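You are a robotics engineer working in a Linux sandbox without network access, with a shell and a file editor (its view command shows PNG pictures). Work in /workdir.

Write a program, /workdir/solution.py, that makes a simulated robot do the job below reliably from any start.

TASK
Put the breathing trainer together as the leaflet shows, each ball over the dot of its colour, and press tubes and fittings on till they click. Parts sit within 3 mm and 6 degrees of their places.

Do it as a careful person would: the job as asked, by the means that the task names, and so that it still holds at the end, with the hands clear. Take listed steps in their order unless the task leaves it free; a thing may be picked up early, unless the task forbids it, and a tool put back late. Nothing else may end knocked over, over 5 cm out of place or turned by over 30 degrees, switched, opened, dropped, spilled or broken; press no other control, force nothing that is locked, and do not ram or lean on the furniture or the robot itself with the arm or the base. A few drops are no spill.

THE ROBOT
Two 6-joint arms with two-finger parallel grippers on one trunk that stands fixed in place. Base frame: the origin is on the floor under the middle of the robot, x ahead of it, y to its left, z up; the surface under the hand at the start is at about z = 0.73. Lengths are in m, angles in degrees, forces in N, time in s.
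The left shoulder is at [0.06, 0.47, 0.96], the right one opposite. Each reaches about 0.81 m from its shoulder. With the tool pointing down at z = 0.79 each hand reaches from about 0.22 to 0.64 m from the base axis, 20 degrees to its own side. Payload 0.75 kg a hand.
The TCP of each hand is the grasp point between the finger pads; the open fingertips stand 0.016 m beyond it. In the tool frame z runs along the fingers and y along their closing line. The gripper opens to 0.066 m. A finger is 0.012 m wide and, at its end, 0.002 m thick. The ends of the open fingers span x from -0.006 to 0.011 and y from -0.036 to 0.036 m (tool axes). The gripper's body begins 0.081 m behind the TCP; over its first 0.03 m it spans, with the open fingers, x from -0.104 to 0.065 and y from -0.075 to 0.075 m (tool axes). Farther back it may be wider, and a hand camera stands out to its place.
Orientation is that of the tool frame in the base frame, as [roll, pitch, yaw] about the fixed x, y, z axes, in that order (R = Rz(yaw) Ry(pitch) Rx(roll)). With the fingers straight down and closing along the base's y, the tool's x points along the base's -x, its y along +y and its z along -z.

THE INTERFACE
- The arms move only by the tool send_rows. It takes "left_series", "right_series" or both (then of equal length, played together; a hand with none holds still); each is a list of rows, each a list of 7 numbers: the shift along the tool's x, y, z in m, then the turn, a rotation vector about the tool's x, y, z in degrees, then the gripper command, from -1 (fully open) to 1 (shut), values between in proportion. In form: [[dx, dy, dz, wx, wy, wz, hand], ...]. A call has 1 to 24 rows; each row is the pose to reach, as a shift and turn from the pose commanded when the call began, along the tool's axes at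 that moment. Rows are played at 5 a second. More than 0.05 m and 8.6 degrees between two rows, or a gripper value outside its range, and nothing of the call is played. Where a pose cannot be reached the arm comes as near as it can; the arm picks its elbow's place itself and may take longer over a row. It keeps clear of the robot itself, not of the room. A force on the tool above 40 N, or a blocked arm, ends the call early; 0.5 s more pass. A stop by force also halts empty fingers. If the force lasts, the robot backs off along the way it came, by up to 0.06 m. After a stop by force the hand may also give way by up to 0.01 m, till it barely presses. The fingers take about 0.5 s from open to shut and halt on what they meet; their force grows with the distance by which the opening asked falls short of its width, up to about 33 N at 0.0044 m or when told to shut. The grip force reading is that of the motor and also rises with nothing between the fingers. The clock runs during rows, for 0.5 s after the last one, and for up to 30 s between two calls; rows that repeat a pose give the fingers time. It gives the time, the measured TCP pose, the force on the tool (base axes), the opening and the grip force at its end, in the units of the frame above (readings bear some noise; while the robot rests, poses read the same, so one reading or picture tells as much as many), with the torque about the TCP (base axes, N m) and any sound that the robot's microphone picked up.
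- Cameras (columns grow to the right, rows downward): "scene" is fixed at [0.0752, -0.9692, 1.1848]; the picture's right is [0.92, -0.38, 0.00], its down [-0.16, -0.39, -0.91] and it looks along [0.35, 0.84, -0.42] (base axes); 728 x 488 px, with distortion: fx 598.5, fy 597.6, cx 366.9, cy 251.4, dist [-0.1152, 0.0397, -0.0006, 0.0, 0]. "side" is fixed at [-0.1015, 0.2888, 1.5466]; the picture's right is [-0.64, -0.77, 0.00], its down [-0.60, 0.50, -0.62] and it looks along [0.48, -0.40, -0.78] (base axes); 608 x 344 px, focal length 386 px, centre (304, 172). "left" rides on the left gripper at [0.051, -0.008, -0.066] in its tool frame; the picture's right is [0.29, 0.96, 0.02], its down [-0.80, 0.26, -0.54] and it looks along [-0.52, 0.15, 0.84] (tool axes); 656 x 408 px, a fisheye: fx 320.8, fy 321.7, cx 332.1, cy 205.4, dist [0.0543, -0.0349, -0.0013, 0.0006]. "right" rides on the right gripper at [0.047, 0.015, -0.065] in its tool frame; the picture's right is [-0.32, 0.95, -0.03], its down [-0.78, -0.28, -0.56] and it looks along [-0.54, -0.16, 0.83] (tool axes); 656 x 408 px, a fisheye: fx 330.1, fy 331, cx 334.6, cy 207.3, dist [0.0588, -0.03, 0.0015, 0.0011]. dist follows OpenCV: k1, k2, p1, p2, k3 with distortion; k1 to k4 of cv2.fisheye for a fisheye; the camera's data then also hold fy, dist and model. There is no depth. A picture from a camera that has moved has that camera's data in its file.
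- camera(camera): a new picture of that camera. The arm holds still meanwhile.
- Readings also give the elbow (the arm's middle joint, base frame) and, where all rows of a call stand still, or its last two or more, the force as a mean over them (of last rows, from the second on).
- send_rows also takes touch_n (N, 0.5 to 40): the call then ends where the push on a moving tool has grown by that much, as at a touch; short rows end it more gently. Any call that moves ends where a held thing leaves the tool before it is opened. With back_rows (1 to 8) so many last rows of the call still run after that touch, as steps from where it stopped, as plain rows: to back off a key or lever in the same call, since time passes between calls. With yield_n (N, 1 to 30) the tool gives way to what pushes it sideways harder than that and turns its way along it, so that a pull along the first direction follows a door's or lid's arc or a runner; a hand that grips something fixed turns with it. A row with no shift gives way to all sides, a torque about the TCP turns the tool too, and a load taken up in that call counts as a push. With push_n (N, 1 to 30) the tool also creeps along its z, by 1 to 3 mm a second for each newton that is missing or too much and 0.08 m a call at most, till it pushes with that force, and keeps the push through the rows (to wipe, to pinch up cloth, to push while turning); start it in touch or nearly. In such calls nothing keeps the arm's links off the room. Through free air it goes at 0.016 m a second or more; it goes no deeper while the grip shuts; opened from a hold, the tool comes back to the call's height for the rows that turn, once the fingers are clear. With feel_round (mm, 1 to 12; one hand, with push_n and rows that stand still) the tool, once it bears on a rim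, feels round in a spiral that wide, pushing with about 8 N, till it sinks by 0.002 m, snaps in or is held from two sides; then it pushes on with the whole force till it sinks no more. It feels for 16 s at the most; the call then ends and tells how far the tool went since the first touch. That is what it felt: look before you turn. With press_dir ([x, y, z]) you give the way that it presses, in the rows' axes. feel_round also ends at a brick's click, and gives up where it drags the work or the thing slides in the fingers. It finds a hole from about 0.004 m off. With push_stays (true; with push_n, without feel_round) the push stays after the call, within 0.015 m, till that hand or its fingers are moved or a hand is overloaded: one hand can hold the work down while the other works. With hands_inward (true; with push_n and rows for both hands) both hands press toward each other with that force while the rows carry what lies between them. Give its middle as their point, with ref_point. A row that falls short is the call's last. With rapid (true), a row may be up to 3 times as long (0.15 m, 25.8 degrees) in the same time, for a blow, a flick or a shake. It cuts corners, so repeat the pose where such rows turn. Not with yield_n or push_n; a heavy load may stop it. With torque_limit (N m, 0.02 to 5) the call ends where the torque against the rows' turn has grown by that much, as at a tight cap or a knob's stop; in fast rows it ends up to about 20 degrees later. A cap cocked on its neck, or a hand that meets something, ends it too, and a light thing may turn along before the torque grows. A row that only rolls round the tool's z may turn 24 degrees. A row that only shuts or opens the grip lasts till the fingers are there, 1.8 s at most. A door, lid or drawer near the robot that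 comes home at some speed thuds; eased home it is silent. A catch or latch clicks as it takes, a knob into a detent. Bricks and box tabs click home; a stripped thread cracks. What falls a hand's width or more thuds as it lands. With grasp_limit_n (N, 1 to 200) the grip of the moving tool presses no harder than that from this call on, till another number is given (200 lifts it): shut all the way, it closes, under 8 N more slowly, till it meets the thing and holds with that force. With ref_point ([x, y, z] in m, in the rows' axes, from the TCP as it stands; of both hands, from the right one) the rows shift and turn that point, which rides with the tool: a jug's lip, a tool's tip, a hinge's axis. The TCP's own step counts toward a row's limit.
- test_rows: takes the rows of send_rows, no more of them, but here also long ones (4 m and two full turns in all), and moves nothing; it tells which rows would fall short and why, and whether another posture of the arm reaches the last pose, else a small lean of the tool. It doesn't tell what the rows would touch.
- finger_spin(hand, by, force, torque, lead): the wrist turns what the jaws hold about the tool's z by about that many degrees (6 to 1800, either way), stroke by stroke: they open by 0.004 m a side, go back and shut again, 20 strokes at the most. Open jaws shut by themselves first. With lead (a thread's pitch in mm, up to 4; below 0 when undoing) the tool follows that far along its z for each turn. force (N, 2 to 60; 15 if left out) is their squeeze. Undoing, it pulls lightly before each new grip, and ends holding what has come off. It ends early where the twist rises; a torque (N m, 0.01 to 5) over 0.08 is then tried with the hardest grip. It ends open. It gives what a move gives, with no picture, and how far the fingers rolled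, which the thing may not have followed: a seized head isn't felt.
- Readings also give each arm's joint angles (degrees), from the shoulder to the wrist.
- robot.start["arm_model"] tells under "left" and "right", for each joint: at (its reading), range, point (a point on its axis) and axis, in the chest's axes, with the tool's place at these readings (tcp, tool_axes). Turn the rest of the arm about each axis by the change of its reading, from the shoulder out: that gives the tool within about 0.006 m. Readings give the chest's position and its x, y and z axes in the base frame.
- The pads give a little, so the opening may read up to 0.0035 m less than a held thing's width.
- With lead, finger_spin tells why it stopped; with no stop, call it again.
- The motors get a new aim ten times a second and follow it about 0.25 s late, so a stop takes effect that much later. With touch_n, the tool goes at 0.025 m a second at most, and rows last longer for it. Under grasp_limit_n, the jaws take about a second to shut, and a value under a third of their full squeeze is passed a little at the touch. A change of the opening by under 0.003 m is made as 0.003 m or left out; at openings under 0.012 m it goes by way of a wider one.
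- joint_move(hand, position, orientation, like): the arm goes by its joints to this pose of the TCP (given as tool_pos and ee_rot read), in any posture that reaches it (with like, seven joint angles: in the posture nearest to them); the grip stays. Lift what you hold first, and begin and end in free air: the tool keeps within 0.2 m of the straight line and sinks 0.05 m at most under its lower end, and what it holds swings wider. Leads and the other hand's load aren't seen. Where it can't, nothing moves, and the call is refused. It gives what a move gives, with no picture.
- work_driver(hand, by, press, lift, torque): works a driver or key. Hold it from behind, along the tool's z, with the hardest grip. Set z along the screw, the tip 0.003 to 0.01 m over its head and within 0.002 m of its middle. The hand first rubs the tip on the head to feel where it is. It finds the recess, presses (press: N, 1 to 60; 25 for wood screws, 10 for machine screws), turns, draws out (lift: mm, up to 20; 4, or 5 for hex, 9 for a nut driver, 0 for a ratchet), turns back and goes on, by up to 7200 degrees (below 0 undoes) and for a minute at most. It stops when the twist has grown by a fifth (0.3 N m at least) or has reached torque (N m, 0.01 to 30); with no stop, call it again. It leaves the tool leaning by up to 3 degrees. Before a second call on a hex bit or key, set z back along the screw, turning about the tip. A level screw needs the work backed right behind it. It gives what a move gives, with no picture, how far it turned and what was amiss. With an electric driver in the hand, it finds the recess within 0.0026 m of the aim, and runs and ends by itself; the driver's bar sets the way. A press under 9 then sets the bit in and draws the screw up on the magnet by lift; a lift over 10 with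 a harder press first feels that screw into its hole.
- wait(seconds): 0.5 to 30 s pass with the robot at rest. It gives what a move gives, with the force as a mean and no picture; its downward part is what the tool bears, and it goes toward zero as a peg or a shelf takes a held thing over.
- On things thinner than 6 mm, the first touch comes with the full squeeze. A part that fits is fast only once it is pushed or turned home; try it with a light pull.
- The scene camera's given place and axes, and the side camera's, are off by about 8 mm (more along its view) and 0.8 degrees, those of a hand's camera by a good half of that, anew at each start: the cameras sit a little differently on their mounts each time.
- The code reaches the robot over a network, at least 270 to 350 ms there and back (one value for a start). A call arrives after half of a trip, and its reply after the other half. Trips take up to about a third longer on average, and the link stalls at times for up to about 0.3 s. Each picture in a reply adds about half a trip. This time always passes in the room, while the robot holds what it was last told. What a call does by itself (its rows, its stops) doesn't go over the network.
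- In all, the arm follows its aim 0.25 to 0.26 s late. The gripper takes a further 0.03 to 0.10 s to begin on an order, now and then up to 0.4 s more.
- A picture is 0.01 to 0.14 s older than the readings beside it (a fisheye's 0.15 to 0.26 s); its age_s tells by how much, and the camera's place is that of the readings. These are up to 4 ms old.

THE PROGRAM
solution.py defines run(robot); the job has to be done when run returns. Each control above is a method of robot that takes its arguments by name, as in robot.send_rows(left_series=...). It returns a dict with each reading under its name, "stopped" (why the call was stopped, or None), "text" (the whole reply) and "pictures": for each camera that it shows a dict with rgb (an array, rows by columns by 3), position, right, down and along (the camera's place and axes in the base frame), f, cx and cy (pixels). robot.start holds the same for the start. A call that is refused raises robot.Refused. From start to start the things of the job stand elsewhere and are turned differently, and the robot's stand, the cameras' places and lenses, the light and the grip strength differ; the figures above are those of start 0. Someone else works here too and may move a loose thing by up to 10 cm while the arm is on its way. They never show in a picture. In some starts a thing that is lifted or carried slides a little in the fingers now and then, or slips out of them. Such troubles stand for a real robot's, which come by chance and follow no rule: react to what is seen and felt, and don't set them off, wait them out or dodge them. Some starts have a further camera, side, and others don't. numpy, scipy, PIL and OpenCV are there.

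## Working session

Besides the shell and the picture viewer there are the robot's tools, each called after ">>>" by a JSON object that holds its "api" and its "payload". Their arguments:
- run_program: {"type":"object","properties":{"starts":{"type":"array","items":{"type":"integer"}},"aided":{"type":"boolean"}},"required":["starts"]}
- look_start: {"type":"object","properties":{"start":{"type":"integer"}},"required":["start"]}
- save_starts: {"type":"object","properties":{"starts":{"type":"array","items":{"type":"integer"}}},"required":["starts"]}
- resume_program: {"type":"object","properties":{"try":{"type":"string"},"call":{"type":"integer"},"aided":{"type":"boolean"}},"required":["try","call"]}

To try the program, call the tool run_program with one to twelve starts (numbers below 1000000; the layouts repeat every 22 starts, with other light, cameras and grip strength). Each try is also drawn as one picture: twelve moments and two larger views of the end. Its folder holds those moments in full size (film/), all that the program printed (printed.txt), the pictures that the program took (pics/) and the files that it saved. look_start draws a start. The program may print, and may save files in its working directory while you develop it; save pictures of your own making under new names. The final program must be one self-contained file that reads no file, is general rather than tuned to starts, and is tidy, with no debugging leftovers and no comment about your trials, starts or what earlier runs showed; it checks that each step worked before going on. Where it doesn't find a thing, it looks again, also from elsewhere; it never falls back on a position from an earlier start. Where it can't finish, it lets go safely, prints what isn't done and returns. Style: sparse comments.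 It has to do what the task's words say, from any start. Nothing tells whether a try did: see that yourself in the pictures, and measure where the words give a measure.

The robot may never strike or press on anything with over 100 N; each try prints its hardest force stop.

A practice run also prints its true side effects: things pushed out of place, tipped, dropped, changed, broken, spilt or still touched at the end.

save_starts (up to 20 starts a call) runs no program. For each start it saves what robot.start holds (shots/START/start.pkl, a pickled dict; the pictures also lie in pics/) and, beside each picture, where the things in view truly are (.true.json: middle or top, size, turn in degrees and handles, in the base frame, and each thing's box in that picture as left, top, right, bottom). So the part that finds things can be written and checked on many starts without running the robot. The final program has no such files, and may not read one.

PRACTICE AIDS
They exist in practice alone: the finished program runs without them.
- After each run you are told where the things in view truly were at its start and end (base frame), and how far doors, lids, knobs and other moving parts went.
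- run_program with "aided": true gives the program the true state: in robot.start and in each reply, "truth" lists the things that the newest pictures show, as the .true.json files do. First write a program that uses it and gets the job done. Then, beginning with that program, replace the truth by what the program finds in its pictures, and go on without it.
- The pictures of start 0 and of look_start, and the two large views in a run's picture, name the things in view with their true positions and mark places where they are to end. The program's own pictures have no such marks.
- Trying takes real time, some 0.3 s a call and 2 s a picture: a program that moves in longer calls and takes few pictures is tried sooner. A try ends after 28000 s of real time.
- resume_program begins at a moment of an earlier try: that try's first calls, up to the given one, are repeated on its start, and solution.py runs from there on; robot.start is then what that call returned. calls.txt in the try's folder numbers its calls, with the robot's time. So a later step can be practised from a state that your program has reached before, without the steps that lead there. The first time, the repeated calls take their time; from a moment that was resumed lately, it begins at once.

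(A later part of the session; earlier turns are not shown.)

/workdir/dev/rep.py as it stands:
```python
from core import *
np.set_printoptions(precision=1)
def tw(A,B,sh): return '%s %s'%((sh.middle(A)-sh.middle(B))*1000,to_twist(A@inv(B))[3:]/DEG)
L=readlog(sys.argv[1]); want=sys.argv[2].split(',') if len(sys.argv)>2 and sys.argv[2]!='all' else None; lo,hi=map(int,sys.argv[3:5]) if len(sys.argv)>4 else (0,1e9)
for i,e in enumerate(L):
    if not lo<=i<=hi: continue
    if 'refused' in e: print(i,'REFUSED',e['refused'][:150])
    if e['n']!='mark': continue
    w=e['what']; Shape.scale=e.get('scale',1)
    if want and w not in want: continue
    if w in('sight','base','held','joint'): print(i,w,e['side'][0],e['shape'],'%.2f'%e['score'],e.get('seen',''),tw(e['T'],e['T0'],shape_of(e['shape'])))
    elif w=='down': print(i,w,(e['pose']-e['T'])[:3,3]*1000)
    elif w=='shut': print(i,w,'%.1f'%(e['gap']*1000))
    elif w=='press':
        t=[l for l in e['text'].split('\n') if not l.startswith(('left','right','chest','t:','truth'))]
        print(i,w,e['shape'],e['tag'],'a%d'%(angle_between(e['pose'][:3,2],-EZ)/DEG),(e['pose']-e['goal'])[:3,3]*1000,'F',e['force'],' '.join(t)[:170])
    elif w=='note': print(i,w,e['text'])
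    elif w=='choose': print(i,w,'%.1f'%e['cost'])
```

>>> {"api": "run_program", "payload": {"starts": [129,118,115], "aided": true}}

```text
start 129: the program ran to its end; ended at 245 s after 155 calls; force stops 0; side effects: bt base is still touched; picture: runs/012_start129/film.png
truly, at the start (base frame, m): breathing trainer base middle [0.446, -0.083, 0.791], turned 11.0 degrees; ball seat middle [0.318, 0.256, 0.745], turned -56.0 degrees; red ball middle [0.308, 0.136, 0.746], turned 92.0 degrees; ball seat middle [0.414, 0.254, 0.745], turned 43.0 degrees; yellow ball middle [0.296, 0.029, 0.746], turned 72.0 degrees; ball seat middle [0.432, 0.05, 0.751], turned 148.0 degrees; green ball middle [0.471, 0.155, 0.752], turned -157.0 degrees; clear tube middle [0.555, 0.174, 0.788], turned 34.0 degrees; clear tube middle [0.545, 0.112, 0.788], turned -48.0 degrees; clear tube middle [0.661, 0.216, 0.751], turned -124.0 degrees; trainer head middle [0.482, -0.38, 0.752], turned 46.0 degrees; round filter middle [0.43, -0.268, 0.758], turned -30.0 degrees; ribbed neck middle [0.276, -0.217, 0.745], turned 20.0 degrees; flat mouthpiece middle [0.296, -0.441, 0.743], turned -108.0 degrees; white tube board middle [0.46, 0.127, 0.741], turned -100.0 degrees; grey fittings board middle [0.436, -0.327, 0.741], turned -92.0 degrees
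truly, at the end (base frame, m): breathing trainer base middle [0.328, 0.068, 0.998], turned 142.0 degrees; ball seat middle [0.318, 0.256, 0.745], turned -56.0 degrees; red ball middle [0.308, 0.136, 0.746], turned 92.0 degrees; ball seat middle [0.325, 0.031, 0.978], turned 175.0 degrees; yellow ball middle [0.296, 0.029, 0.746], turned 72.0 degrees; ball seat middle [0.432, 0.05, 0.751], turned 148.0 degrees; green ball middle [0.471, 0.155, 0.752], turned -157.0 degrees; clear tube middle [0.555, 0.174, 0.788], turned 34.0 degrees; clear tube middle [0.544, 0.113, 0.788], turned -49.0 degrees; clear tube middle [0.661, 0.216, 0.751], turned -124.0 degrees; trainer head middle [0.482, -0.38, 0.752], turned 46.0 degrees; round filter middle [0.43, -0.268, 0.758], turned -30.0 degrees; ribbed neck middle [0.276, -0.217, 0.745], turned 20.0 degrees; flat mouthpiece middle [0.296, -0.441, 0.743], turned -108.0 degrees; grey fittings board middle [0.436, -0.327, 0.741], turned -92.0 degrees; white tube board middle [0.46, 0.127, 0.741], turned -100.0 degrees
['TUBE', 'green', 'yellow', 'red', 'SEAT', 'SEAT', 'SEAT', 'TUBE', 'TUBE', 'NECK', 'MOUTHPIECE', 'FILTER', 'HEAD'] 3
SEAT the part is no longer there
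SEAT no plan

start 118: the program ran to its end; ended at 271 s after 158 calls; force stops 0; side effects: bt base is still touched; picture: runs/012_start118/film.png
truly, at the start (base frame, m): breathing trainer base middle [0.375, -0.128, 0.785], turned 131.0 degrees; ball seat middle [0.257, 0.166, 0.739], turned -123.0 degrees; red ball middle [0.423, 0.181, 0.746], turned 79.0 degrees; ball seat middle [0.351, 0.196, 0.745], turned -47.0 degrees; yellow ball middle [0.304, 0.007, 0.74], turned -149.0 degrees; ball seat middle [0.396, 0.037, 0.745], turned 88.0 degrees; green ball middle [0.407, 0.228, 0.74], turned 151.0 degrees; clear tube middle [0.521, 0.236, 0.746], turned 74.0 degrees; clear tube middle [0.431, 0.111, 0.751], turned 158.0 degrees; clear tube middle [0.476, 0.044, 0.782], turned 26.0 degrees; trainer head middle [0.406, -0.353, 0.746], turned 83.0 degrees; round filter middle [0.315, -0.268, 0.753], turned -124.0 degrees; ribbed neck middle [0.33, -0.355, 0.746], turned -111.0 degrees; flat mouthpiece middle [0.251, -0.404, 0.746], turned 84.0 degrees; white tube board middle [0.399, 0.117, 0.736], turned -97.0 degrees; grey fittings board middle [0.34, -0.35, 0.735], turned -97.0 degrees
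truly, at the end (base frame, m): breathing trainer base middle [0.321, 0.071, 0.997], turned 143.0 degrees; ball seat middle [0.257, 0.166, 0.739], turned -123.0 degrees; red ball middle [0.423, 0.181, 0.746], turned 79.0 degrees; ball seat middle [0.317, 0.037, 0.974], turned -60.0 degrees; yellow ball middle [0.304, 0.007, 0.74], turned -149.0 degrees; ball seat middle [0.396, 0.037, 0.745], turned 88.0 degrees; green ball middle [0.407, 0.228, 0.74], turned 151.0 degrees; clear tube middle [0.521, 0.236, 0.746], turned 74.0 degrees; clear tube middle [0.431, 0.111, 0.751], turned 155.0 degrees; clear tube middle [0.476, 0.044, 0.782], turned 26.0 degrees; trainer head middle [0.406, -0.353, 0.746], turned 83.0 degrees; round filter middle [0.315, -0.268, 0.753], turned -124.0 degrees; ribbed neck middle [0.33, -0.355, 0.746], turned -111.0 degrees; flat mouthpiece middle [0.251, -0.404, 0.746], turned 84.0 degrees; grey fittings board middle [0.34, -0.35, 0.735], turned -97.0 degrees; white tube board middle [0.399, 0.117, 0.736], turned -97.0 degrees
['yellow', 'SEAT', 'red', 'TUBE', 'SEAT', 'green', 'TUBE', 'TUBE', 'SEAT', 'NECK', 'MOUTHPIECE', 'FILTER'] 3
SEAT the part is no longer there
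SEAT the part is no longer there

start 115: the program ran to its end; ended at 945 s after 579 calls; force stops 0; side effects: none; picture: runs/012_start115/film.png
truly, at the start (base frame, m): breathing trainer base middle [0.422, -0.078, 0.796], turned 24.0 degrees; ball seat middle [0.387, 0.256, 0.753], turned -143.0 degrees; red ball middle [0.364, 0.112, 0.756], turned -117.0 degrees; ball seat middle [0.439, 0.191, 0.755], turned 29.0 degrees; yellow ball middle [0.356, 0.15, 0.758], turned 156.0 degrees; ball seat middle [0.401, 0.034, 0.752], turned 71.0 degrees; green ball middle [0.3, 0.255, 0.75], turned -61.0 degrees; clear tube middle [0.549, 0.287, 0.756], turned -120.0 degrees; clear tube middle [0.436, 0.13, 0.761], turned 63.0 degrees; clear tube middle [0.603, 0.14, 0.759], turned -69.0 degrees; trainer head middle [0.278, -0.35, 0.756], turned 94.0 degrees; round filter middle [0.37, -0.384, 0.763], turned -44.0 degrees; ribbed neck middle [0.405, -0.324, 0.756], turned -16.0 degrees; flat mouthpiece middle [0.439, -0.331, 0.753], turned -12.0 degrees; white tube board middle [0.443, 0.14, 0.746], turned -97.0 degrees; grey fittings board middle [0.376, -0.309, 0.745], turned -80.0 degrees
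truly, at the end (base frame, m): breathing trainer base middle [0.327, -0.081, 0.796], turned 36.0 degrees; ball seat middle [0.295, -0.08, 0.767], turned -6.0 degrees; red ball middle [0.295, -0.08, 0.787], turned 127.0 degrees; ball seat middle [0.367, -0.027, 0.767], turned 79.0 degrees; yellow ball middle [0.331, -0.053, 0.787], turned -50.0 degrees; ball seat middle [0.331, -0.053, 0.767], turned 120.0 degrees; green ball middle [0.367, -0.027, 0.787], turned -100.0 degrees; clear tube middle [0.331, -0.053, 0.806], turned -73.0 degrees; clear tube middle [0.367, -0.027, 0.806], turned 77.0 degrees; clear tube middle [0.295, -0.08, 0.805], turned 41.0 degrees; trainer head middle [0.315, -0.065, 0.859], turned 36.0 degrees; round filter middle [0.296, -0.137, 0.783], turned -12.0 degrees; ribbed neck middle [0.294, -0.129, 0.827], turned -27.0 degrees; flat mouthpiece middle [0.439, -0.331, 0.753], turned -12.0 degrees; grey fittings board middle [0.376, -0.309, 0.745], turned -80.0 degrees; white tube board middle [0.443, 0.14, 0.746], turned -97.0 degrees
['TUBE', 'SEAT', 'yellow', 'TUBE', 'red', 'TUBE', 'green', 'SEAT', 'SEAT', 'HEAD', 'NECK', 'MOUTHPIECE', 'FILTER'] 3
SEAT the base is no longer there
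MOUTHPIECE no plan
MOUTHPIECE no plan
```

```bash
cd /workdir/dev && python rep.py 118 press,note | cut -c1-250
```

```text
124 press SEAT above a21 [ 0.2 -2.4 10.9] F [0.  1.8 1.6] 
126 press SEAT touch a21 [-1.2 -0.3  5.7] F [-1.9  3.2 -0.1] stopped in row 5 (left hand): the force on the tool changed by as much as was asked; the commanded pose now lies on the row's line, as far along as the tool got
128 press SEAT push10 a21 [ 0.3 -1.1 -2. ] F [-6.5 12.1 12.1] 
130 press SEAT push20 a22 [ 1.  -3.3 -3.3] F [-5.6 13.2 19.6] 
132 press SEAT push28 a23 [ 2.2 -8.8 -8.8] F [-7.2 17.6 26.7] 
134 press SEAT feel a22 [ 1.7 -8.2 -8.6] F [ 2.3 -0.5 10.2] the left tool went since the first touch: [-0.0003, 0.0002, 0.0]
136 press SEAT ease a22 [ 1.6 -8.2 -8.5] F [0.6 2.4 7.8] 
145 press SEAT seen a22 [-0.9 -2.5 -8.9] F [1.4 1.1 7.2] 
160 note the part is no longer there
183 note the part is no longer there
```

```bash
cd /workdir; wc -l src/*.py dev/*.py; ls runs
```

```text
    77 src/a_geom.py
    57 src/b_kin.py
   142 src/c_arm.py
    34 src/c_parts.py
   155 src/c_shape.py
    95 src/d_view.py
   125 src/e_fit.py
   116 src/f_calib.py
   102 src/g_find.py
   129 src/h_plan.py
   345 src/i_job.py
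    34 dev/b1.py
   109 dev/b2.py
    65 dev/core.py
    53 dev/dry.py
    13 dev/e1.py
    10 dev/e2.py
    24 dev/e3.py
    69 dev/f1.py
    13 dev/fake.py
    16 dev/g1.py
    44 dev/h.py
    18 dev/k1.py
    13 dev/k2.py
    27 dev/k3.py
    16 dev/k4.py
    25 dev/kin0.py
    23 dev/lay.py
    31 dev/log.py
    18 dev/p1.py
    18 dev/rep.py
    14 dev/t1.py
    25 dev/t2.py
    10 dev/t3.py
    10 dev/t4.py
    19 dev/t5.py
    24 dev/t6.py
    29 dev/v0.py
    56 dev/x0.py
    34 dev/x1.py
    26 dev/x2.py
    31 dev/x3.py
    53 dev/x4.py
    24 dev/x5.py
    35 dev/xs.py
  2406 total
003_start0
004_start0
005_start0
006_start0
007_start3
007_start8
008_start8
009_start110
009_start111
009_start112
009_start113
009_start114
009_start115
009_start116
009_start117
009_start118
009_start119
009_start120
010_start118
010_start124
010_start129
011_start118
012_start115
012_start118
012_start129
```

```bash
cd /workdir; cat src/a_geom.py src/b_kin.py src/c_arm.py
```

```text
"""Assembles the three-ball breathing trainer with two arms and their hand cameras."""
import copy
import itertools

import cv2
import numpy as np
from numpy.linalg import inv, norm
from scipy.optimize import least_squares
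from scipy.spatial import ConvexHull
from scipy.spatial.transform import Rotation

MM = 0.001
DEG = np.pi / 180
EX, EY, EZ = np.eye(3)


class Trouble(Exception):
    """A step failed in a way that a fresh attempt may cure."""


# ---------------------------------------------------------------- geometry

def unit(v):
    return v / (norm(v, axis=-1, keepdims=True) + 1e-12)


def wrap(a):
    return (a + np.pi) % (2 * np.pi) - np.pi


def frame(R, p=0.0):
    T = np.zeros(np.shape(R)[:-2] + (4, 4))
    T[..., :3, :3], T[..., :3, 3], T[..., 3, 3] = R, p, 1
    return T


def shift(*p):
    p = np.array(p[0] if len(p) == 1 else p, float)
    return frame(np.broadcast_to(np.eye(3), p.shape[:-1] + (3, 3)), p)


def turn(axis, angle):
    i, j = (axis + 1) % 3, (axis + 2) % 3
    T = shift(np.zeros(np.shape(angle) + (3,)))
    T[..., i, i] = T[..., j, j] = np.cos(angle)
    T[..., j, i], T[..., i, j] = np.sin(angle), -np.sin(angle)
    return T


def from_twist(x):
    return frame(cv2.Rodrigues(np.array(x[3:6], float))[0], x[:3])


def to_twist(T):
    return np.concatenate([T[..., :3, 3], Rotation.from_matrix(T[..., :3, :3]).as_rotvec()], -1)


def apply(T, P):
    return P @ np.swapaxes(T[..., :3, :3], -1, -2) + (T[..., None, :3, 3] if T.ndim > 2 else T[:3, 3])


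def along(p, z, x=None):
    """Frame at p whose z axis is z and whose x axis is as near to x as can be."""
    z = unit(np.array(z, float))
    x = np.eye(3)[np.abs(z).argmin()] if x is None else x
    y = unit(np.cross(z, x))
    return frame(np.stack([np.cross(y, z), y, z], -1), p)


def blend(A, B, u):
    d = to_twist(inv(A) @ B)
    return A @ from_twist(d * u)


def angle_between(a, b):
    return np.arccos(np.clip((unit(a) * unit(b)).sum(-1), -1, 1))


# ---------------------------------------------------------------- kinematics

UPPER, FORE, HAND = np.array([0.0596, 0, 0.30]), 0.30, 0.20
JOINT_LOW = np.array([-175, -104, 2, -175, -105, -175]) * DEG
JOINT_HIGH = np.array([175, 70, 178, 175, 126, 175]) * DEG


def chain(q):
    """Elbow, wrist and tool frames about the shoulder."""
    q = np.moveaxis(q, -1, 0)
    elbow = turn(2, q[0]) @ turn(1, q[1]) @ shift(UPPER) @ turn(1, q[2])
    wrist = elbow @ shift(0, 0, FORE) @ turn(2, q[3])
    return elbow, wrist, wrist @ turn(1, q[4]) @ turn(2, q[5]) @ shift(0, 0, HAND)


def postures(T):
    """Both wrist postures for tool frames about the shoulder; NaN where out of reach."""
    w = T[..., :3, 3] - HAND * T[..., :3, 2]
    r, a, lean = np.hypot(w[..., 0], w[..., 1]), norm(UPPER), np.arctan2(UPPER[0], UPPER[2])
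    c = (r ** 2 + w[..., 2] ** 2 - a * a - FORE ** 2) / (2 * a * FORE)
    bend = np.arccos(np.where(np.abs(c) < 1, c, np.nan))
    q0 = np.arctan2(w[..., 1], w[..., 0])
    q1 = np.arctan2(r, w[..., 2]) - np.arctan2(FORE * np.sin(bend), a + FORE * np.cos(bend)) - lean
    q2 = bend + lean
    R = turn(1, -q1 - q2) @ turn(2, -q0) @ T
    q3, q5 = np.arctan2(R[..., 1, 2], R[..., 0, 2]), np.arctan2(R[..., 2, 1], -R[..., 2, 0])
    q4 = np.arccos(np.clip(R[..., 2, 2], -1, 1))
    return np.stack([np.stack([q0, q1, q2, q3, q4, q5], -1),
                     np.stack([q0, q1, q2, wrap(q3 + np.pi), -q4, wrap(q5 + np.pi)], -1)], -2)


def nearest_posture(T, like):
    Q = postures(T)
    Q = like + wrap(Q - like)
    return Q[np.argmin(np.abs(Q - like).sum(-1))]


def jacobian(q, point=0 * EZ):
    """Shift of a point given in the tool's frame, and the tool's turn, for a turn of each joint."""
    elbow, wrist, tool = chain(q)
    axes = np.array([EZ, elbow[:3, 1], elbow[:3, 1], wrist[:3, 2], wrist[:3, 1], tool[:3, 2]])
    origins = np.array([0 * EZ, 0 * EZ, elbow[:3, 3], *[wrist[:3, 3]] * 3])
    return np.c_[np.cross(axes, apply(tool, point) - origins), axes].T


def gravity_load(q):
    """Rough gravity torque on each joint, N m."""
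    elbow, wrist, tool = chain(q)
    e, w, side = elbow[..., :3, 3], wrist[..., :3, 3], elbow[..., :3, 1]
    hand = 8.8 * 0.08 * tool[..., :3, 2]
    fore = hand + (8.8 + 7.4 * 0.6) * (w - e)
    upper = fore + (8.8 + 7.4 + 7.8 * 0.7) * e
    pairs = (upper, side), (fore, side), (hand, wrist[..., :3, 2]), (hand, wrist[..., :3, 1])
    loads = [(np.cross(m, -EZ) * axis).sum(-1) for m, axis in pairs]
    return np.stack([0 * loads[0], *loads, 0 * loads[0]], -1)


# ---------------------------------------------------------------- one arm

# For each joint, in degrees: sag per N m, play, play per N m, bias, and the error of the reckoned command.
FRICTION = np.array([[0, 0.14, 0.11, 0.8, 0.8, 0], [0.12, 0.3, 0.1, 0.15, 0.2, 0.15], [0, 0.06, 0.06, 0.3, 0.4, 0],
                     [0] * 6, [0] * 6]).T * DEG
FRICTION_SPREAD = np.array([[0, 0.015, 0.03, 0.3, 0.3, 0], [0.05, 0.1, 0.08, 0.08, 0.08, 0.08], [0, 0.015, 0.02, 0.2, 0.2, 0],
                            [0.08] * 6, [0] * 6]).T * DEG
JITTER = np.array([0.55 * MM] * 3 + [0.15 * DEG] * 3)
FINGERTIP = np.array([3.7, 0, 17.3]) * MM
WIDEST = 0.066


class Arm:
    """Poses are those of the point between the fingertips, corrected by the calibration."""

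    def __init__(self, robot, side):
        self.robot, self.side = robot, side
        start, model = robot.start, robot.start["arm_model"][side]
        up = np.sign(model["axis"][0][2])
        self.mirror = np.array([up, 1, 1, up, 1, up])
        self.shoulder = shift(np.add(model["point"][1], start["chest position"]))
        self.calibrate(np.zeros(24))
        self.heading, self.friction, self.doubt = np.ones(6), FRICTION.copy(), np.eye(5) * FRICTION_SPREAD[:, None] ** 2
        self.jaw, self.held, self.sounds, self.stopped = -1.0, None, [], None
        self.note(start)
        self.command = self.q.copy()
        self.eye = inv(self.shoulder @ chain(self.q)[2] @ shift(FINGERTIP)) @ camera_frame(start["pictures"][side])

    def calibrate(self, x):
        self.offset, self.flex = x[:6], x[6:12]
        self.root, self.tip = self.shoulder @ from_twist(x[12:18]), shift(FINGERTIP) @ from_twist(x[18:24])

    def pose(self, q=None):
        q = self.q if q is None else q
        return self.root @ chain(q + self.offset + self.flex * gravity_load(q))[2] @ self.tip

    def postures(self, T):
        q = postures(inv(self.root) @ T @ inv(self.tip)) - self.offset
        return q - self.flex * gravity_load(q)

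    def solve(self, T, like=None):
        like = self.q if like is None else like
        Q = like + wrap(self.postures(T) - like)
        return Q[np.argmin(np.abs(Q - like).sum(-1))]

    def note(self, reply):
        get = lambda key: np.array(reply[self.side + "_" + key], float)
        read = frame(Rotation.from_euler("xyz", get("ee_rot"), degrees=True).as_matrix(), get("tool_pos"))
        joints = np.delete(get("joint angles"), 2) * DEG * self.mirror
        q = nearest_posture(inv(self.shoulder) @ read, joints)
        self.q = q if np.abs(q - joints).max() < 2 * DEG else joints
        self.gap, self.force = float(get("finger_gap")), get("ft_force")
        self.stopped, self.text = reply["stopped"], reply["text"]

    @staticmethod
    def terms(q, heading):
        load = gravity_load(q)
        return np.c_[load, -heading, -heading * np.abs(load), np.ones((6, 2))]

    def lag(self, q, heading):
        """How far the joints come to rest from their command."""
        return (self.terms(q, heading) * self.friction).sum(1)

    def learn(self, moved):
        """Kalman update of the friction of the joints that moved."""
        terms = self.terms(self.q, self.heading)
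        gain = np.einsum("jab,jb->ja", self.doubt, terms) * moved[:, None]
        variance = (gain * terms).sum(1) + np.square(inv(jacobian(self.q)) * JITTER).sum(1) + (0.08 * DEG) ** 2
        limit = 3 * np.sqrt(variance)
        miss = np.clip(self.q - self.command - self.lag(self.q, self.heading), -limit, limit)
        self.friction += gain * (miss / variance)[:, None]
        self.doubt -= gain[:, None] * gain[:, :, None] / variance[:, None, None]

    def reckon(self, command, doubt):
        self.friction[:, 4] = self.doubt[:, 4] = self.doubt[:, :, 4] = 0
        self.doubt[:, 4, 4] = doubt ** 2
        self.command = self.q - self.lag(self.q, self.heading) if command is None else command

    def swing(self, q):
        moved = np.abs(q - self.q) > 0.5 * DEG
        heading = np.where(moved, np.sign(q - self.q), self.heading)
        command = q - self.lag(q, heading) + self.friction[:, 4]
        T = self.shoulder @ chain(command)[2]
        self.note(self.robot.joint_move(
            hand=self.side, position=T[:3, 3].tolist(), like=np.insert(command * self.mirror / DEG, 2, 0).tolist(),
            orientation=Rotation.from_matrix(T[:3, :3]).as_euler("xyz", degrees=True).tolist()))
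        self.heading = heading
        self.reckon(command, 0.08 * DEG)
        if not self.stopped:
            self.learn(moved)

    def play(self, commands, **options):
        """Sends joint commands as rows; true if they all ran."""
        for first in range(0, len(commands), 24):
            part = np.array(commands[first:first + 24])
            rows = to_twist(inv(chain(self.command)[2]) @ chain(part)[2])
            rows = np.column_stack([rows[:, :3], rows[:, 3:] / DEG, np.full(len(rows), self.jaw)])
            self.note(self.robot.send_rows(**{self.side + "_series": rows.tolist()}, **options))
            self.command = part[-1]
            if self.stopped:
                self.reckon(None, 0.4 * DEG)
                return False
        return True

    def glide(self, T, speed=0.08, **options):
        """Straight move with the joints' play taken up beforehand; true unless it was stopped."""
        A = self.pose()
        d = to_twist(inv(A) @ T)
        n = int(np.ceil(max(norm(d[:3]) / (0.2 * speed), norm(d[3:]) / (5 * DEG), 1)))
        u = np.arange(1, n + 1) / n
        path = [self.q]
        for k in u + 0.7 * u * (1 - u):
            path.append(self.solve(A @ from_twist(d * k), path[-1]))
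        path = np.array(path)
        if not np.isfinite(path).all():
            raise Trouble("out of reach")
        moved = np.abs(path - self.q).max(0) > 0.03 * DEG
        commands = []
        for a, b in zip(path, path[1:]):
            heading = np.where(moved & (np.abs(b - a) > 0.02 * DEG / n), np.sign(b - a), self.heading)
            if not commands and (heading != self.heading).any():
                commands.append(np.where(heading != self.heading, a - self.lag(a, 0.7 * heading), self.command))
            commands.append(np.where(moved, b - self.lag(b, heading), self.command))
            self.heading = heading
        done = self.play(commands + commands[-1:], **options)
        if done:
            self.learn(np.abs(self.q - path[0]) > 0.15 * DEG)
        return done

    def lower(self, T, tolerance):
        """Comes down to a pose, never back up, until it is near enough sideways."""
        for spare in (1.5, 0.5, -0.5):
            if not self.glide(shift(0, 0, spare * MM) @ T):
                raise Trouble("a move was stopped")
            if norm((self.pose() - T)[:2, 3]) < tolerance:
                break

    def open(self, gap, **options):
        self.jaw = float(np.clip(1 - 2 * gap / WIDEST, -1, 1))
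        self.play([self.command] * 3, **options)
```

```bash
cd /workdir; cat src/c_shape.py src/c_parts.py src/d_view.py
```

```text
# ---------------------------------------------------------------- shapes

# Weights on log RGB that grow from outside an edge to inside it; zero stands for any contrast.
ANY = np.zeros(3)
BRIGHT = np.array([1, 1, 1]) / 0.45
BLUE = np.array([-0.7, -0.3, 1]) / 0.25
LABEL = np.array([1, 0, 0]) / 0.4
DOT = np.array([0, 0, -1]) / 0.4
TEAL = np.array([-1, 0.4, 0.6]) / 0.35
TINT = np.array([-0.3, -0.7, 1]) / 0.06
COLOURS = {"red": np.array([1, -0.7, -0.3]) / 0.6, "yellow": np.array([0.4, 0.6, -1]) / 0.5,
           "green": np.array([-0.3, 1, -0.7]) / 0.25}


def ring(hx, hy, corner):
    """Points round an ellipse (no corner given) or a rounded rectangle, and their tangents."""
    if corner is None:
        t = np.linspace(0, 2 * np.pi, int(np.clip(2 * max(hx, hy), 12, 32)), endpoint=False)
        P, D = np.c_[hx * np.cos(t), hy * np.sin(t)], np.c_[-hx * np.sin(t), hy * np.cos(t)]
    else:
        P, D = [], []
        for k, (a, b) in enumerate([(hx, hy), (hy, hx)] * 2):
            y = np.linspace(corner - b, b - corner, int((b - corner) / 2.5) + 3)[1:-1]
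            t = np.linspace(0, np.pi / 2, 6)[1:-1] if corner else np.zeros(0)
            R = turn(2, k * np.pi / 2)[:2, :2].T
            P.append(np.r_[np.c_[a + 0 * y, y], np.c_[np.cos(t), np.sin(t)] * corner + [a - corner, b - corner]] @ R)
            D.append(np.r_[np.c_[0 * y, 1 + 0 * y], np.c_[-np.sin(t), np.cos(t)]] @ R)
        P, D = np.concatenate(P), np.concatenate(D)
    return np.c_[P, 0 * P[:, 0]], unit(np.c_[D, 0 * D[:, 0]])


class Piece:
    """An upright prism or frustum, in mm. `rims` says whether its lower and upper rims show."""

    def __init__(self, z0, z1, hx, hy=None, corner=None, at=(0, 0), top=None, rims=(True, True)):
        hy = hx if hy is None else hy
        self.z, self.at, self.rims, self.corner = (z0, z1), np.array(at, float), rims, corner
        self.half = np.array([(hx, hy), top or (hx, hy)], float)
        rim, self.tangent = ring(hx, hy, corner)
        self.low = rim + [*at, z0]
        self.high = rim * [*(self.half[1] / self.half[0]), 0] + [*at, z1]
        self.normal = unit(np.cross(self.tangent, self.high - self.low))

    def distance(self, P):
        z0, z1 = self.z
        half = self.half[0]
        if (half != self.half[1]).any():
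            half = half + np.clip((P[..., 2:] - z0) / (z1 - z0), 0, 1) * (self.half[1] - half)
        r = half.min(-1) if self.corner is None else self.corner
        dx, dy = np.abs(P[..., 0] - self.at[0]) - half[..., 0] + r, np.abs(P[..., 1] - self.at[1]) - half[..., 1] + r
        side = np.hypot(np.maximum(dx, 0), np.maximum(dy, 0)) + np.minimum(np.maximum(dx, dy), 0) - r
        end = np.maximum(z0 - P[..., 2], P[..., 2] - z1)
        return np.hypot(np.maximum(side, 0), np.maximum(end, 0)) + np.minimum(np.maximum(side, end), 0)

    def flanks(self, eye):
        """The lines along which the side turns away from the eye."""
        f = (self.normal * (eye - self.low)).sum(1)
        n = int((self.z[1] - self.z[0]) / 3)
        for i in np.nonzero((f * np.roll(f, -1) < 0) & (n > 1))[0]:
            j = (i + 1) % len(f)
            a, b, out = [V[i] + (V[j] - V[i]) * f[i] / (f[i] - f[j]) for V in (self.low, self.high, self.normal)]
            yield a + (b - a) * (np.arange(n)[:, None] + 0.5) / n, unit(b - a), out


class Shape:
    """Pieces and flat marks. `edges` gives what a camera sees: points, outward normals and contrasts."""
    STEPS = np.r_[1.5, 3.5, np.arange(6, 125, 6)]
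    scale = 1.03

    def __init__(self, pieces, contrast, marks=(), inner=ANY, scale=None):
        if scale:
            self.scale = scale
        self.pieces, self.contrast, self.marks, self.inner = pieces, contrast, marks, inner
        self.corners = np.concatenate([V for p in pieces for V in (p.low, p.high)])
        self.height = self.corners[:, 2].max()

    def size(self, mm):
        return np.asarray(mm) * self.scale * MM

    def middle(self, T):
        return apply(T, self.size(EZ * self.height / 2))

    def distance(self, P):
        return self.size(np.min([p.distance(P / self.size(1)) for p in self.pieces], 0))

    def blocked(self, P, way):
        steps = self.STEPS[self.STEPS < np.ptp(self.corners, axis=0).max()]
        return (self.distance(self.size(P[:, None] + way[:, None] * steps[:, None])) < -0.1 * MM).any(1)

    def lines(self, eye):
        for p in self.pieces:
            front = (p.normal * (eye - p.low)).sum(1) > 0
            for shown, rim, sign, z in zip(p.rims, (p.low, p.high), (-1, 1), p.z):
                cap = sign * (eye[2] - z) > 0
                if shown and cap:
                    yield rim[~front], p.tangent[~front], p.normal[~front] * [1, 1, 0], self.contrast
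                    if self.inner is not None:
                        yield rim[front], p.tangent[front], p.normal[front] * [1, 1, 0], self.inner
                elif shown:
                    yield rim[front], p.tangent[front], sign * EZ, self.contrast
            for line in p.flanks(eye):
                yield *line, self.contrast
        for mark, contrast in self.marks:
            if (eye[2] - mark.z[0]) * (mark.z[1] - mark.z[0]) > 0:
                yield mark.low, mark.tangent, mark.normal, contrast

    def raw_edges(self, eye):
        lines = [np.broadcast_arrays(*line) for line in self.lines(eye)]
        P, tangent, out, contrast = (np.concatenate(part) for part in zip(*lines))
        back = unit(eye - P)
        m = unit(np.cross(tangent, back))
        return P, m * np.sign((m * out).sum(1, keepdims=True)), contrast, back

    def edges(self, eye):
        P, m, contrast, back = self.raw_edges(eye / self.size(1))
        seen = ~self.blocked(P + 0.3 * m, back)
        inner = self.blocked(P + m, -back) & (contrast == self.contrast).all(1)
        if self.inner is None:
            seen &= ~inner
        else:
            contrast[inner] = self.inner
        return self.size(P[seen]), m[seen], contrast[seen]


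class Ball(Shape):
    def edges(self, eye):
        r = self.size(self.height / 2)
        d = norm(eye - r * EZ)
        t = np.linspace(0, 2 * np.pi, 32, endpoint=False)
        m = np.c_[np.cos(t), np.sin(t), 0 * t] * np.sqrt(1 - (r / d) ** 2) + EZ * r / d
        m = m @ along(0, eye - r * EZ)[:3, :3].T
        return r * (EZ + m), m, np.tile(self.contrast, (len(m), 1))


class Tube(Shape):
    """Clear, dark at its flanks, with a denser band round each end."""
    WALL, BAND = 1.4, 3.5

    def lines(self, eye):
        p = self.pieces[0]
        for line in p.flanks(eye):
            yield *line, self.contrast
        for rim, sign in ((p.low, 1), (p.high, -1)):
            centre = rim + sign * EZ * self.BAND / 2 - p.normal * self.WALL / 2
            m = unit(np.cross(p.tangent, eye - centre))
            reach = np.sign(m[:, 2:]) * EZ * self.BAND + np.sign((m * p.normal).sum(1))[:, None] * p.normal * self.WALL
            for side in (1, -1):
                yield centre + side * reach / 2, p.tangent, side * m, self.inner

    def edges(self, eye):
        P, m, contrast, _ = self.raw_edges(eye / self.size(1))
        return self.size(P), m, contrast


PLATE, POST_AT, SPIGOT_AT = 15.3, (-64.3, 18.7), (-56.6, -26.7)
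COLLARS = [(18.7 + 43.34 * k, 18.7) for k in (-1, 0, 1)]
DOTS = [(x, -16.2) for x, _ in COLLARS]


def mark(z, hx, contrast, facing=1, **shape):
    return Piece(z, z + facing * 0.1, hx, **shape), contrast * facing


BASE = Shape([Piece(0, PLATE, 84, 45.45, corner=13), Piece(PLATE, 109.4, 10, at=POST_AT, rims=(False, True)),
              Piece(PLATE, 21.3, 11.2, at=SPIGOT_AT, rims=(False, True)),
              Piece(21.3, 30.2, 6.8, at=SPIGOT_AT, rims=(False, True)),
              *[Piece(PLATE, 25.5, 19.3, at=at, rims=(False, True)) for at in COLLARS]], BLUE,
             [*[mark(PLATE, 7.3, DOT, at=at) for at in DOTS],
              *[mark(PLATE, 19, LABEL, hy=17.2, corner=0, at=(x, -23.66)) for x, _ in DOTS],
              mark(109.4, 6.1, -BRIGHT, at=POST_AT)], inner=None)
SEAT = Shape([Piece(0, 20.5, 12.6)], ANY, [mark(20.5, 5, -BRIGHT)], inner=BRIGHT)
TUBE = Tube([Piece(0, 93, 15.8)], -2 * BRIGHT)
TUBE_CORE = Shape([Piece(1, 92, 13.5)], TINT, inner=None)
BALLS = {name: Ball([Piece(0, 22.4, 11.2)], contrast) for name, contrast in COLOURS.items()}
HEAD = Shape([Piece(7, 22, 81, 19.5, corner=14)], BLUE)
FILTER = Shape([Piece(0, 13, 11.5, rims=(True, False)), Piece(13, 24, 20.5), Piece(24, 35, 6, rims=(False, True))], BRIGHT)
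NECK = Shape([Piece(0, 55, 10.3), Piece(55, 64, 5.6, rims=(False, True))], TEAL, inner=None)
MOUTHPIECE = Shape([Piece(0, 11, 10, rims=(True, False)), Piece(11, 43, 10, top=(13.5, 5), rims=(False, True))], BRIGHT)

BOARDS = [Shape([Piece(0, 5.5, 125.5, 93, corner=10, rims=(False, True))], contrast)
          for contrast in (np.array([0.6, 0, 0.4]) / 0.3, np.array([-1, 0, 0.3]) / 0.3)]
LEAFLET = Shape([Piece(-3, 0, 210, 148.5, corner=0, rims=(False, True))], BLUE * 2,
                [mark(0, 62, BLUE, hy=33, corner=10, at=(98, -103))], scale=1.0)

# Where a part is gripped: its axis, the heights along it, how far the fingertips pass it, and its width there.
HOLDS = {BASE: (POST_AT, [94], 7, 20), SEAT: ((0, 0), [17.5], 3.5, 25.2), TUBE: ((0, 0), [80, 70], 8, 31.6),
         HEAD: ((0, 0), [15], 5, 39), FILTER: ((0, 0), [20], 5, 41), NECK: ((0, 0), [44, 34], 5, 20.6),
         MOUTHPIECE: ((0, 0), [27], 5, 23), **{ball: ((0, 0), [11.2], 4.5, 22.4) for ball in BALLS.values()}}

# ---------------------------------------------------------------- pictures

# A finger's extent in x and y at some distances behind its tip, in mm.
FINGER = {0: (-5, 5.2, -0.2, 1.5), 50: (-22.8, 15.1, 4.3, 23.1), 51: (-23, 21, 4, 24), 56: (-26, 30, 4, 28),
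          72: (-29, 31, 4, 32), 95: (-22, 22, 4, 32)}


def camera_frame(picture):
    axes = np.array([picture["right"], picture["down"], picture["along"]]).T
    return frame(Rotation.from_matrix(axes).as_matrix(), picture["position"])


def sample(image, uv, how=cv2.INTER_LINEAR):
    """Image values at any array of pixel positions; zero outside."""
    flat = uv.reshape(-1, 2).astype(np.float32)
    padded = np.concatenate([flat, np.zeros((-len(flat) % 1024 + 1024, 2), np.float32)]).reshape(-1, 1024, 2)
    out = cv2.remap(image, padded, None, how)
    return out.reshape(-1, *image.shape[2:])[:len(flat)].reshape(*uv.shape[:-1], *image.shape[2:])


def finger_hulls(gap):
    """Point clouds round the tapering end and round the root of each finger."""
    for side, depths in itertools.product((1, -1), ((0, 50), (51, 56, 72, 95))):
        P = np.array([(x * MM, side * (gap / 2 + y * MM), -d * MM)
                      for d in depths for x in FINGER[d][:2] for y in FINGER[d][2:]])
        yield np.concatenate([(P[:, None] * u + P * (1 - u)).reshape(-1, 3) for u in (0, 0.25, 0.5)])


class View:
    """A hand camera's picture with the arm's state at the time."""

    def __init__(self, picture, arm):
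        self.rgb, self.arm, self.q, self.gap = picture["rgb"], arm, arm.q.copy(), arm.gap
        self.f, self.c = np.array([picture["f"], picture["fy"]]), np.array([picture["cx"], picture["cy"]])
        self.k = picture["dist"]
        self.maps = {}
        v, u = np.indices(self.rgb.shape[:2])
        self.lit = (np.hypot(u - self.c[0], v - self.c[1]) < 320).astype(np.uint8)
        self.lit[[0, -1]] = 0
        self.place()

    def place(self):
        self.T, self.clear = self.arm.eye, self.lit
        self.clear = self.cover(*finger_hulls(self.gap)).clear
        self.T = self.arm.pose(self.q) @ self.arm.eye

    def bend(self, t2):
        k = self.k
        return 1 + t2 * (k[0] + t2 * (k[1] + t2 * (k[2] + t2 * k[3])))

    def project(self, P):
        r = np.hypot(P[..., 0], P[..., 1]) + 1e-9
        t = np.minimum(np.arctan2(r, P[..., 2]), 1.5)
        return P[..., :2] * (t * self.bend(t * t) / r)[..., None] * self.f + self.c

    def pixels(self, P):
        return self.project(apply(inv(self.T), P))

    def rays(self, uv):
        m = (np.asarray(uv, float) - self.c) / self.f
        t = r = norm(m, axis=-1, keepdims=True) + 1e-9
        for _ in range(8):
            t = r / self.bend(t * t)
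        return np.concatenate([m * np.sin(t) / r, np.cos(t)], -1) @ self.T[:3, :3].T

    def at_height(self, uv, z):
        d = self.rays(uv)
        return self.T[:3, 3] + d * (z - self.T[2, 3]) / np.minimum(d[..., 2:], -0.05)

    def blurred(self, sigma):
        if sigma not in self.maps:
            self.maps[sigma] = cv2.GaussianBlur(self.rgb.astype(np.float32), (0, 0), sigma)
        return self.maps[sigma]

    def cover(self, *clouds, grow=3):
        """A copy of this view in which the hulls of these point clouds count as hidden."""
        other = copy.copy(self)
        mask = np.zeros_like(self.clear)
        for P in clouds:
            P = apply(inv(self.T), P)
            if (P[:, 2] > 0).sum() > 2:
                cv2.fillConvexPoly(mask, cv2.convexHull(self.project(P[P[:, 2] > 0]).round().astype(np.int32)), 1)
        other.clear = self.clear * (1 - cv2.dilate(mask, np.ones((2 * grow + 1,) * 2)))
        return other

    def without(self, things):
        return self.cover(*[apply(T, shape.size(np.r_[p.low, p.high])) for shape, T in things for p in shape.pieces])

    def riding(self):
        """This view in the frame of its hand."""
        other = copy.copy(self)
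        other.T = self.arm.eye
        return other
```

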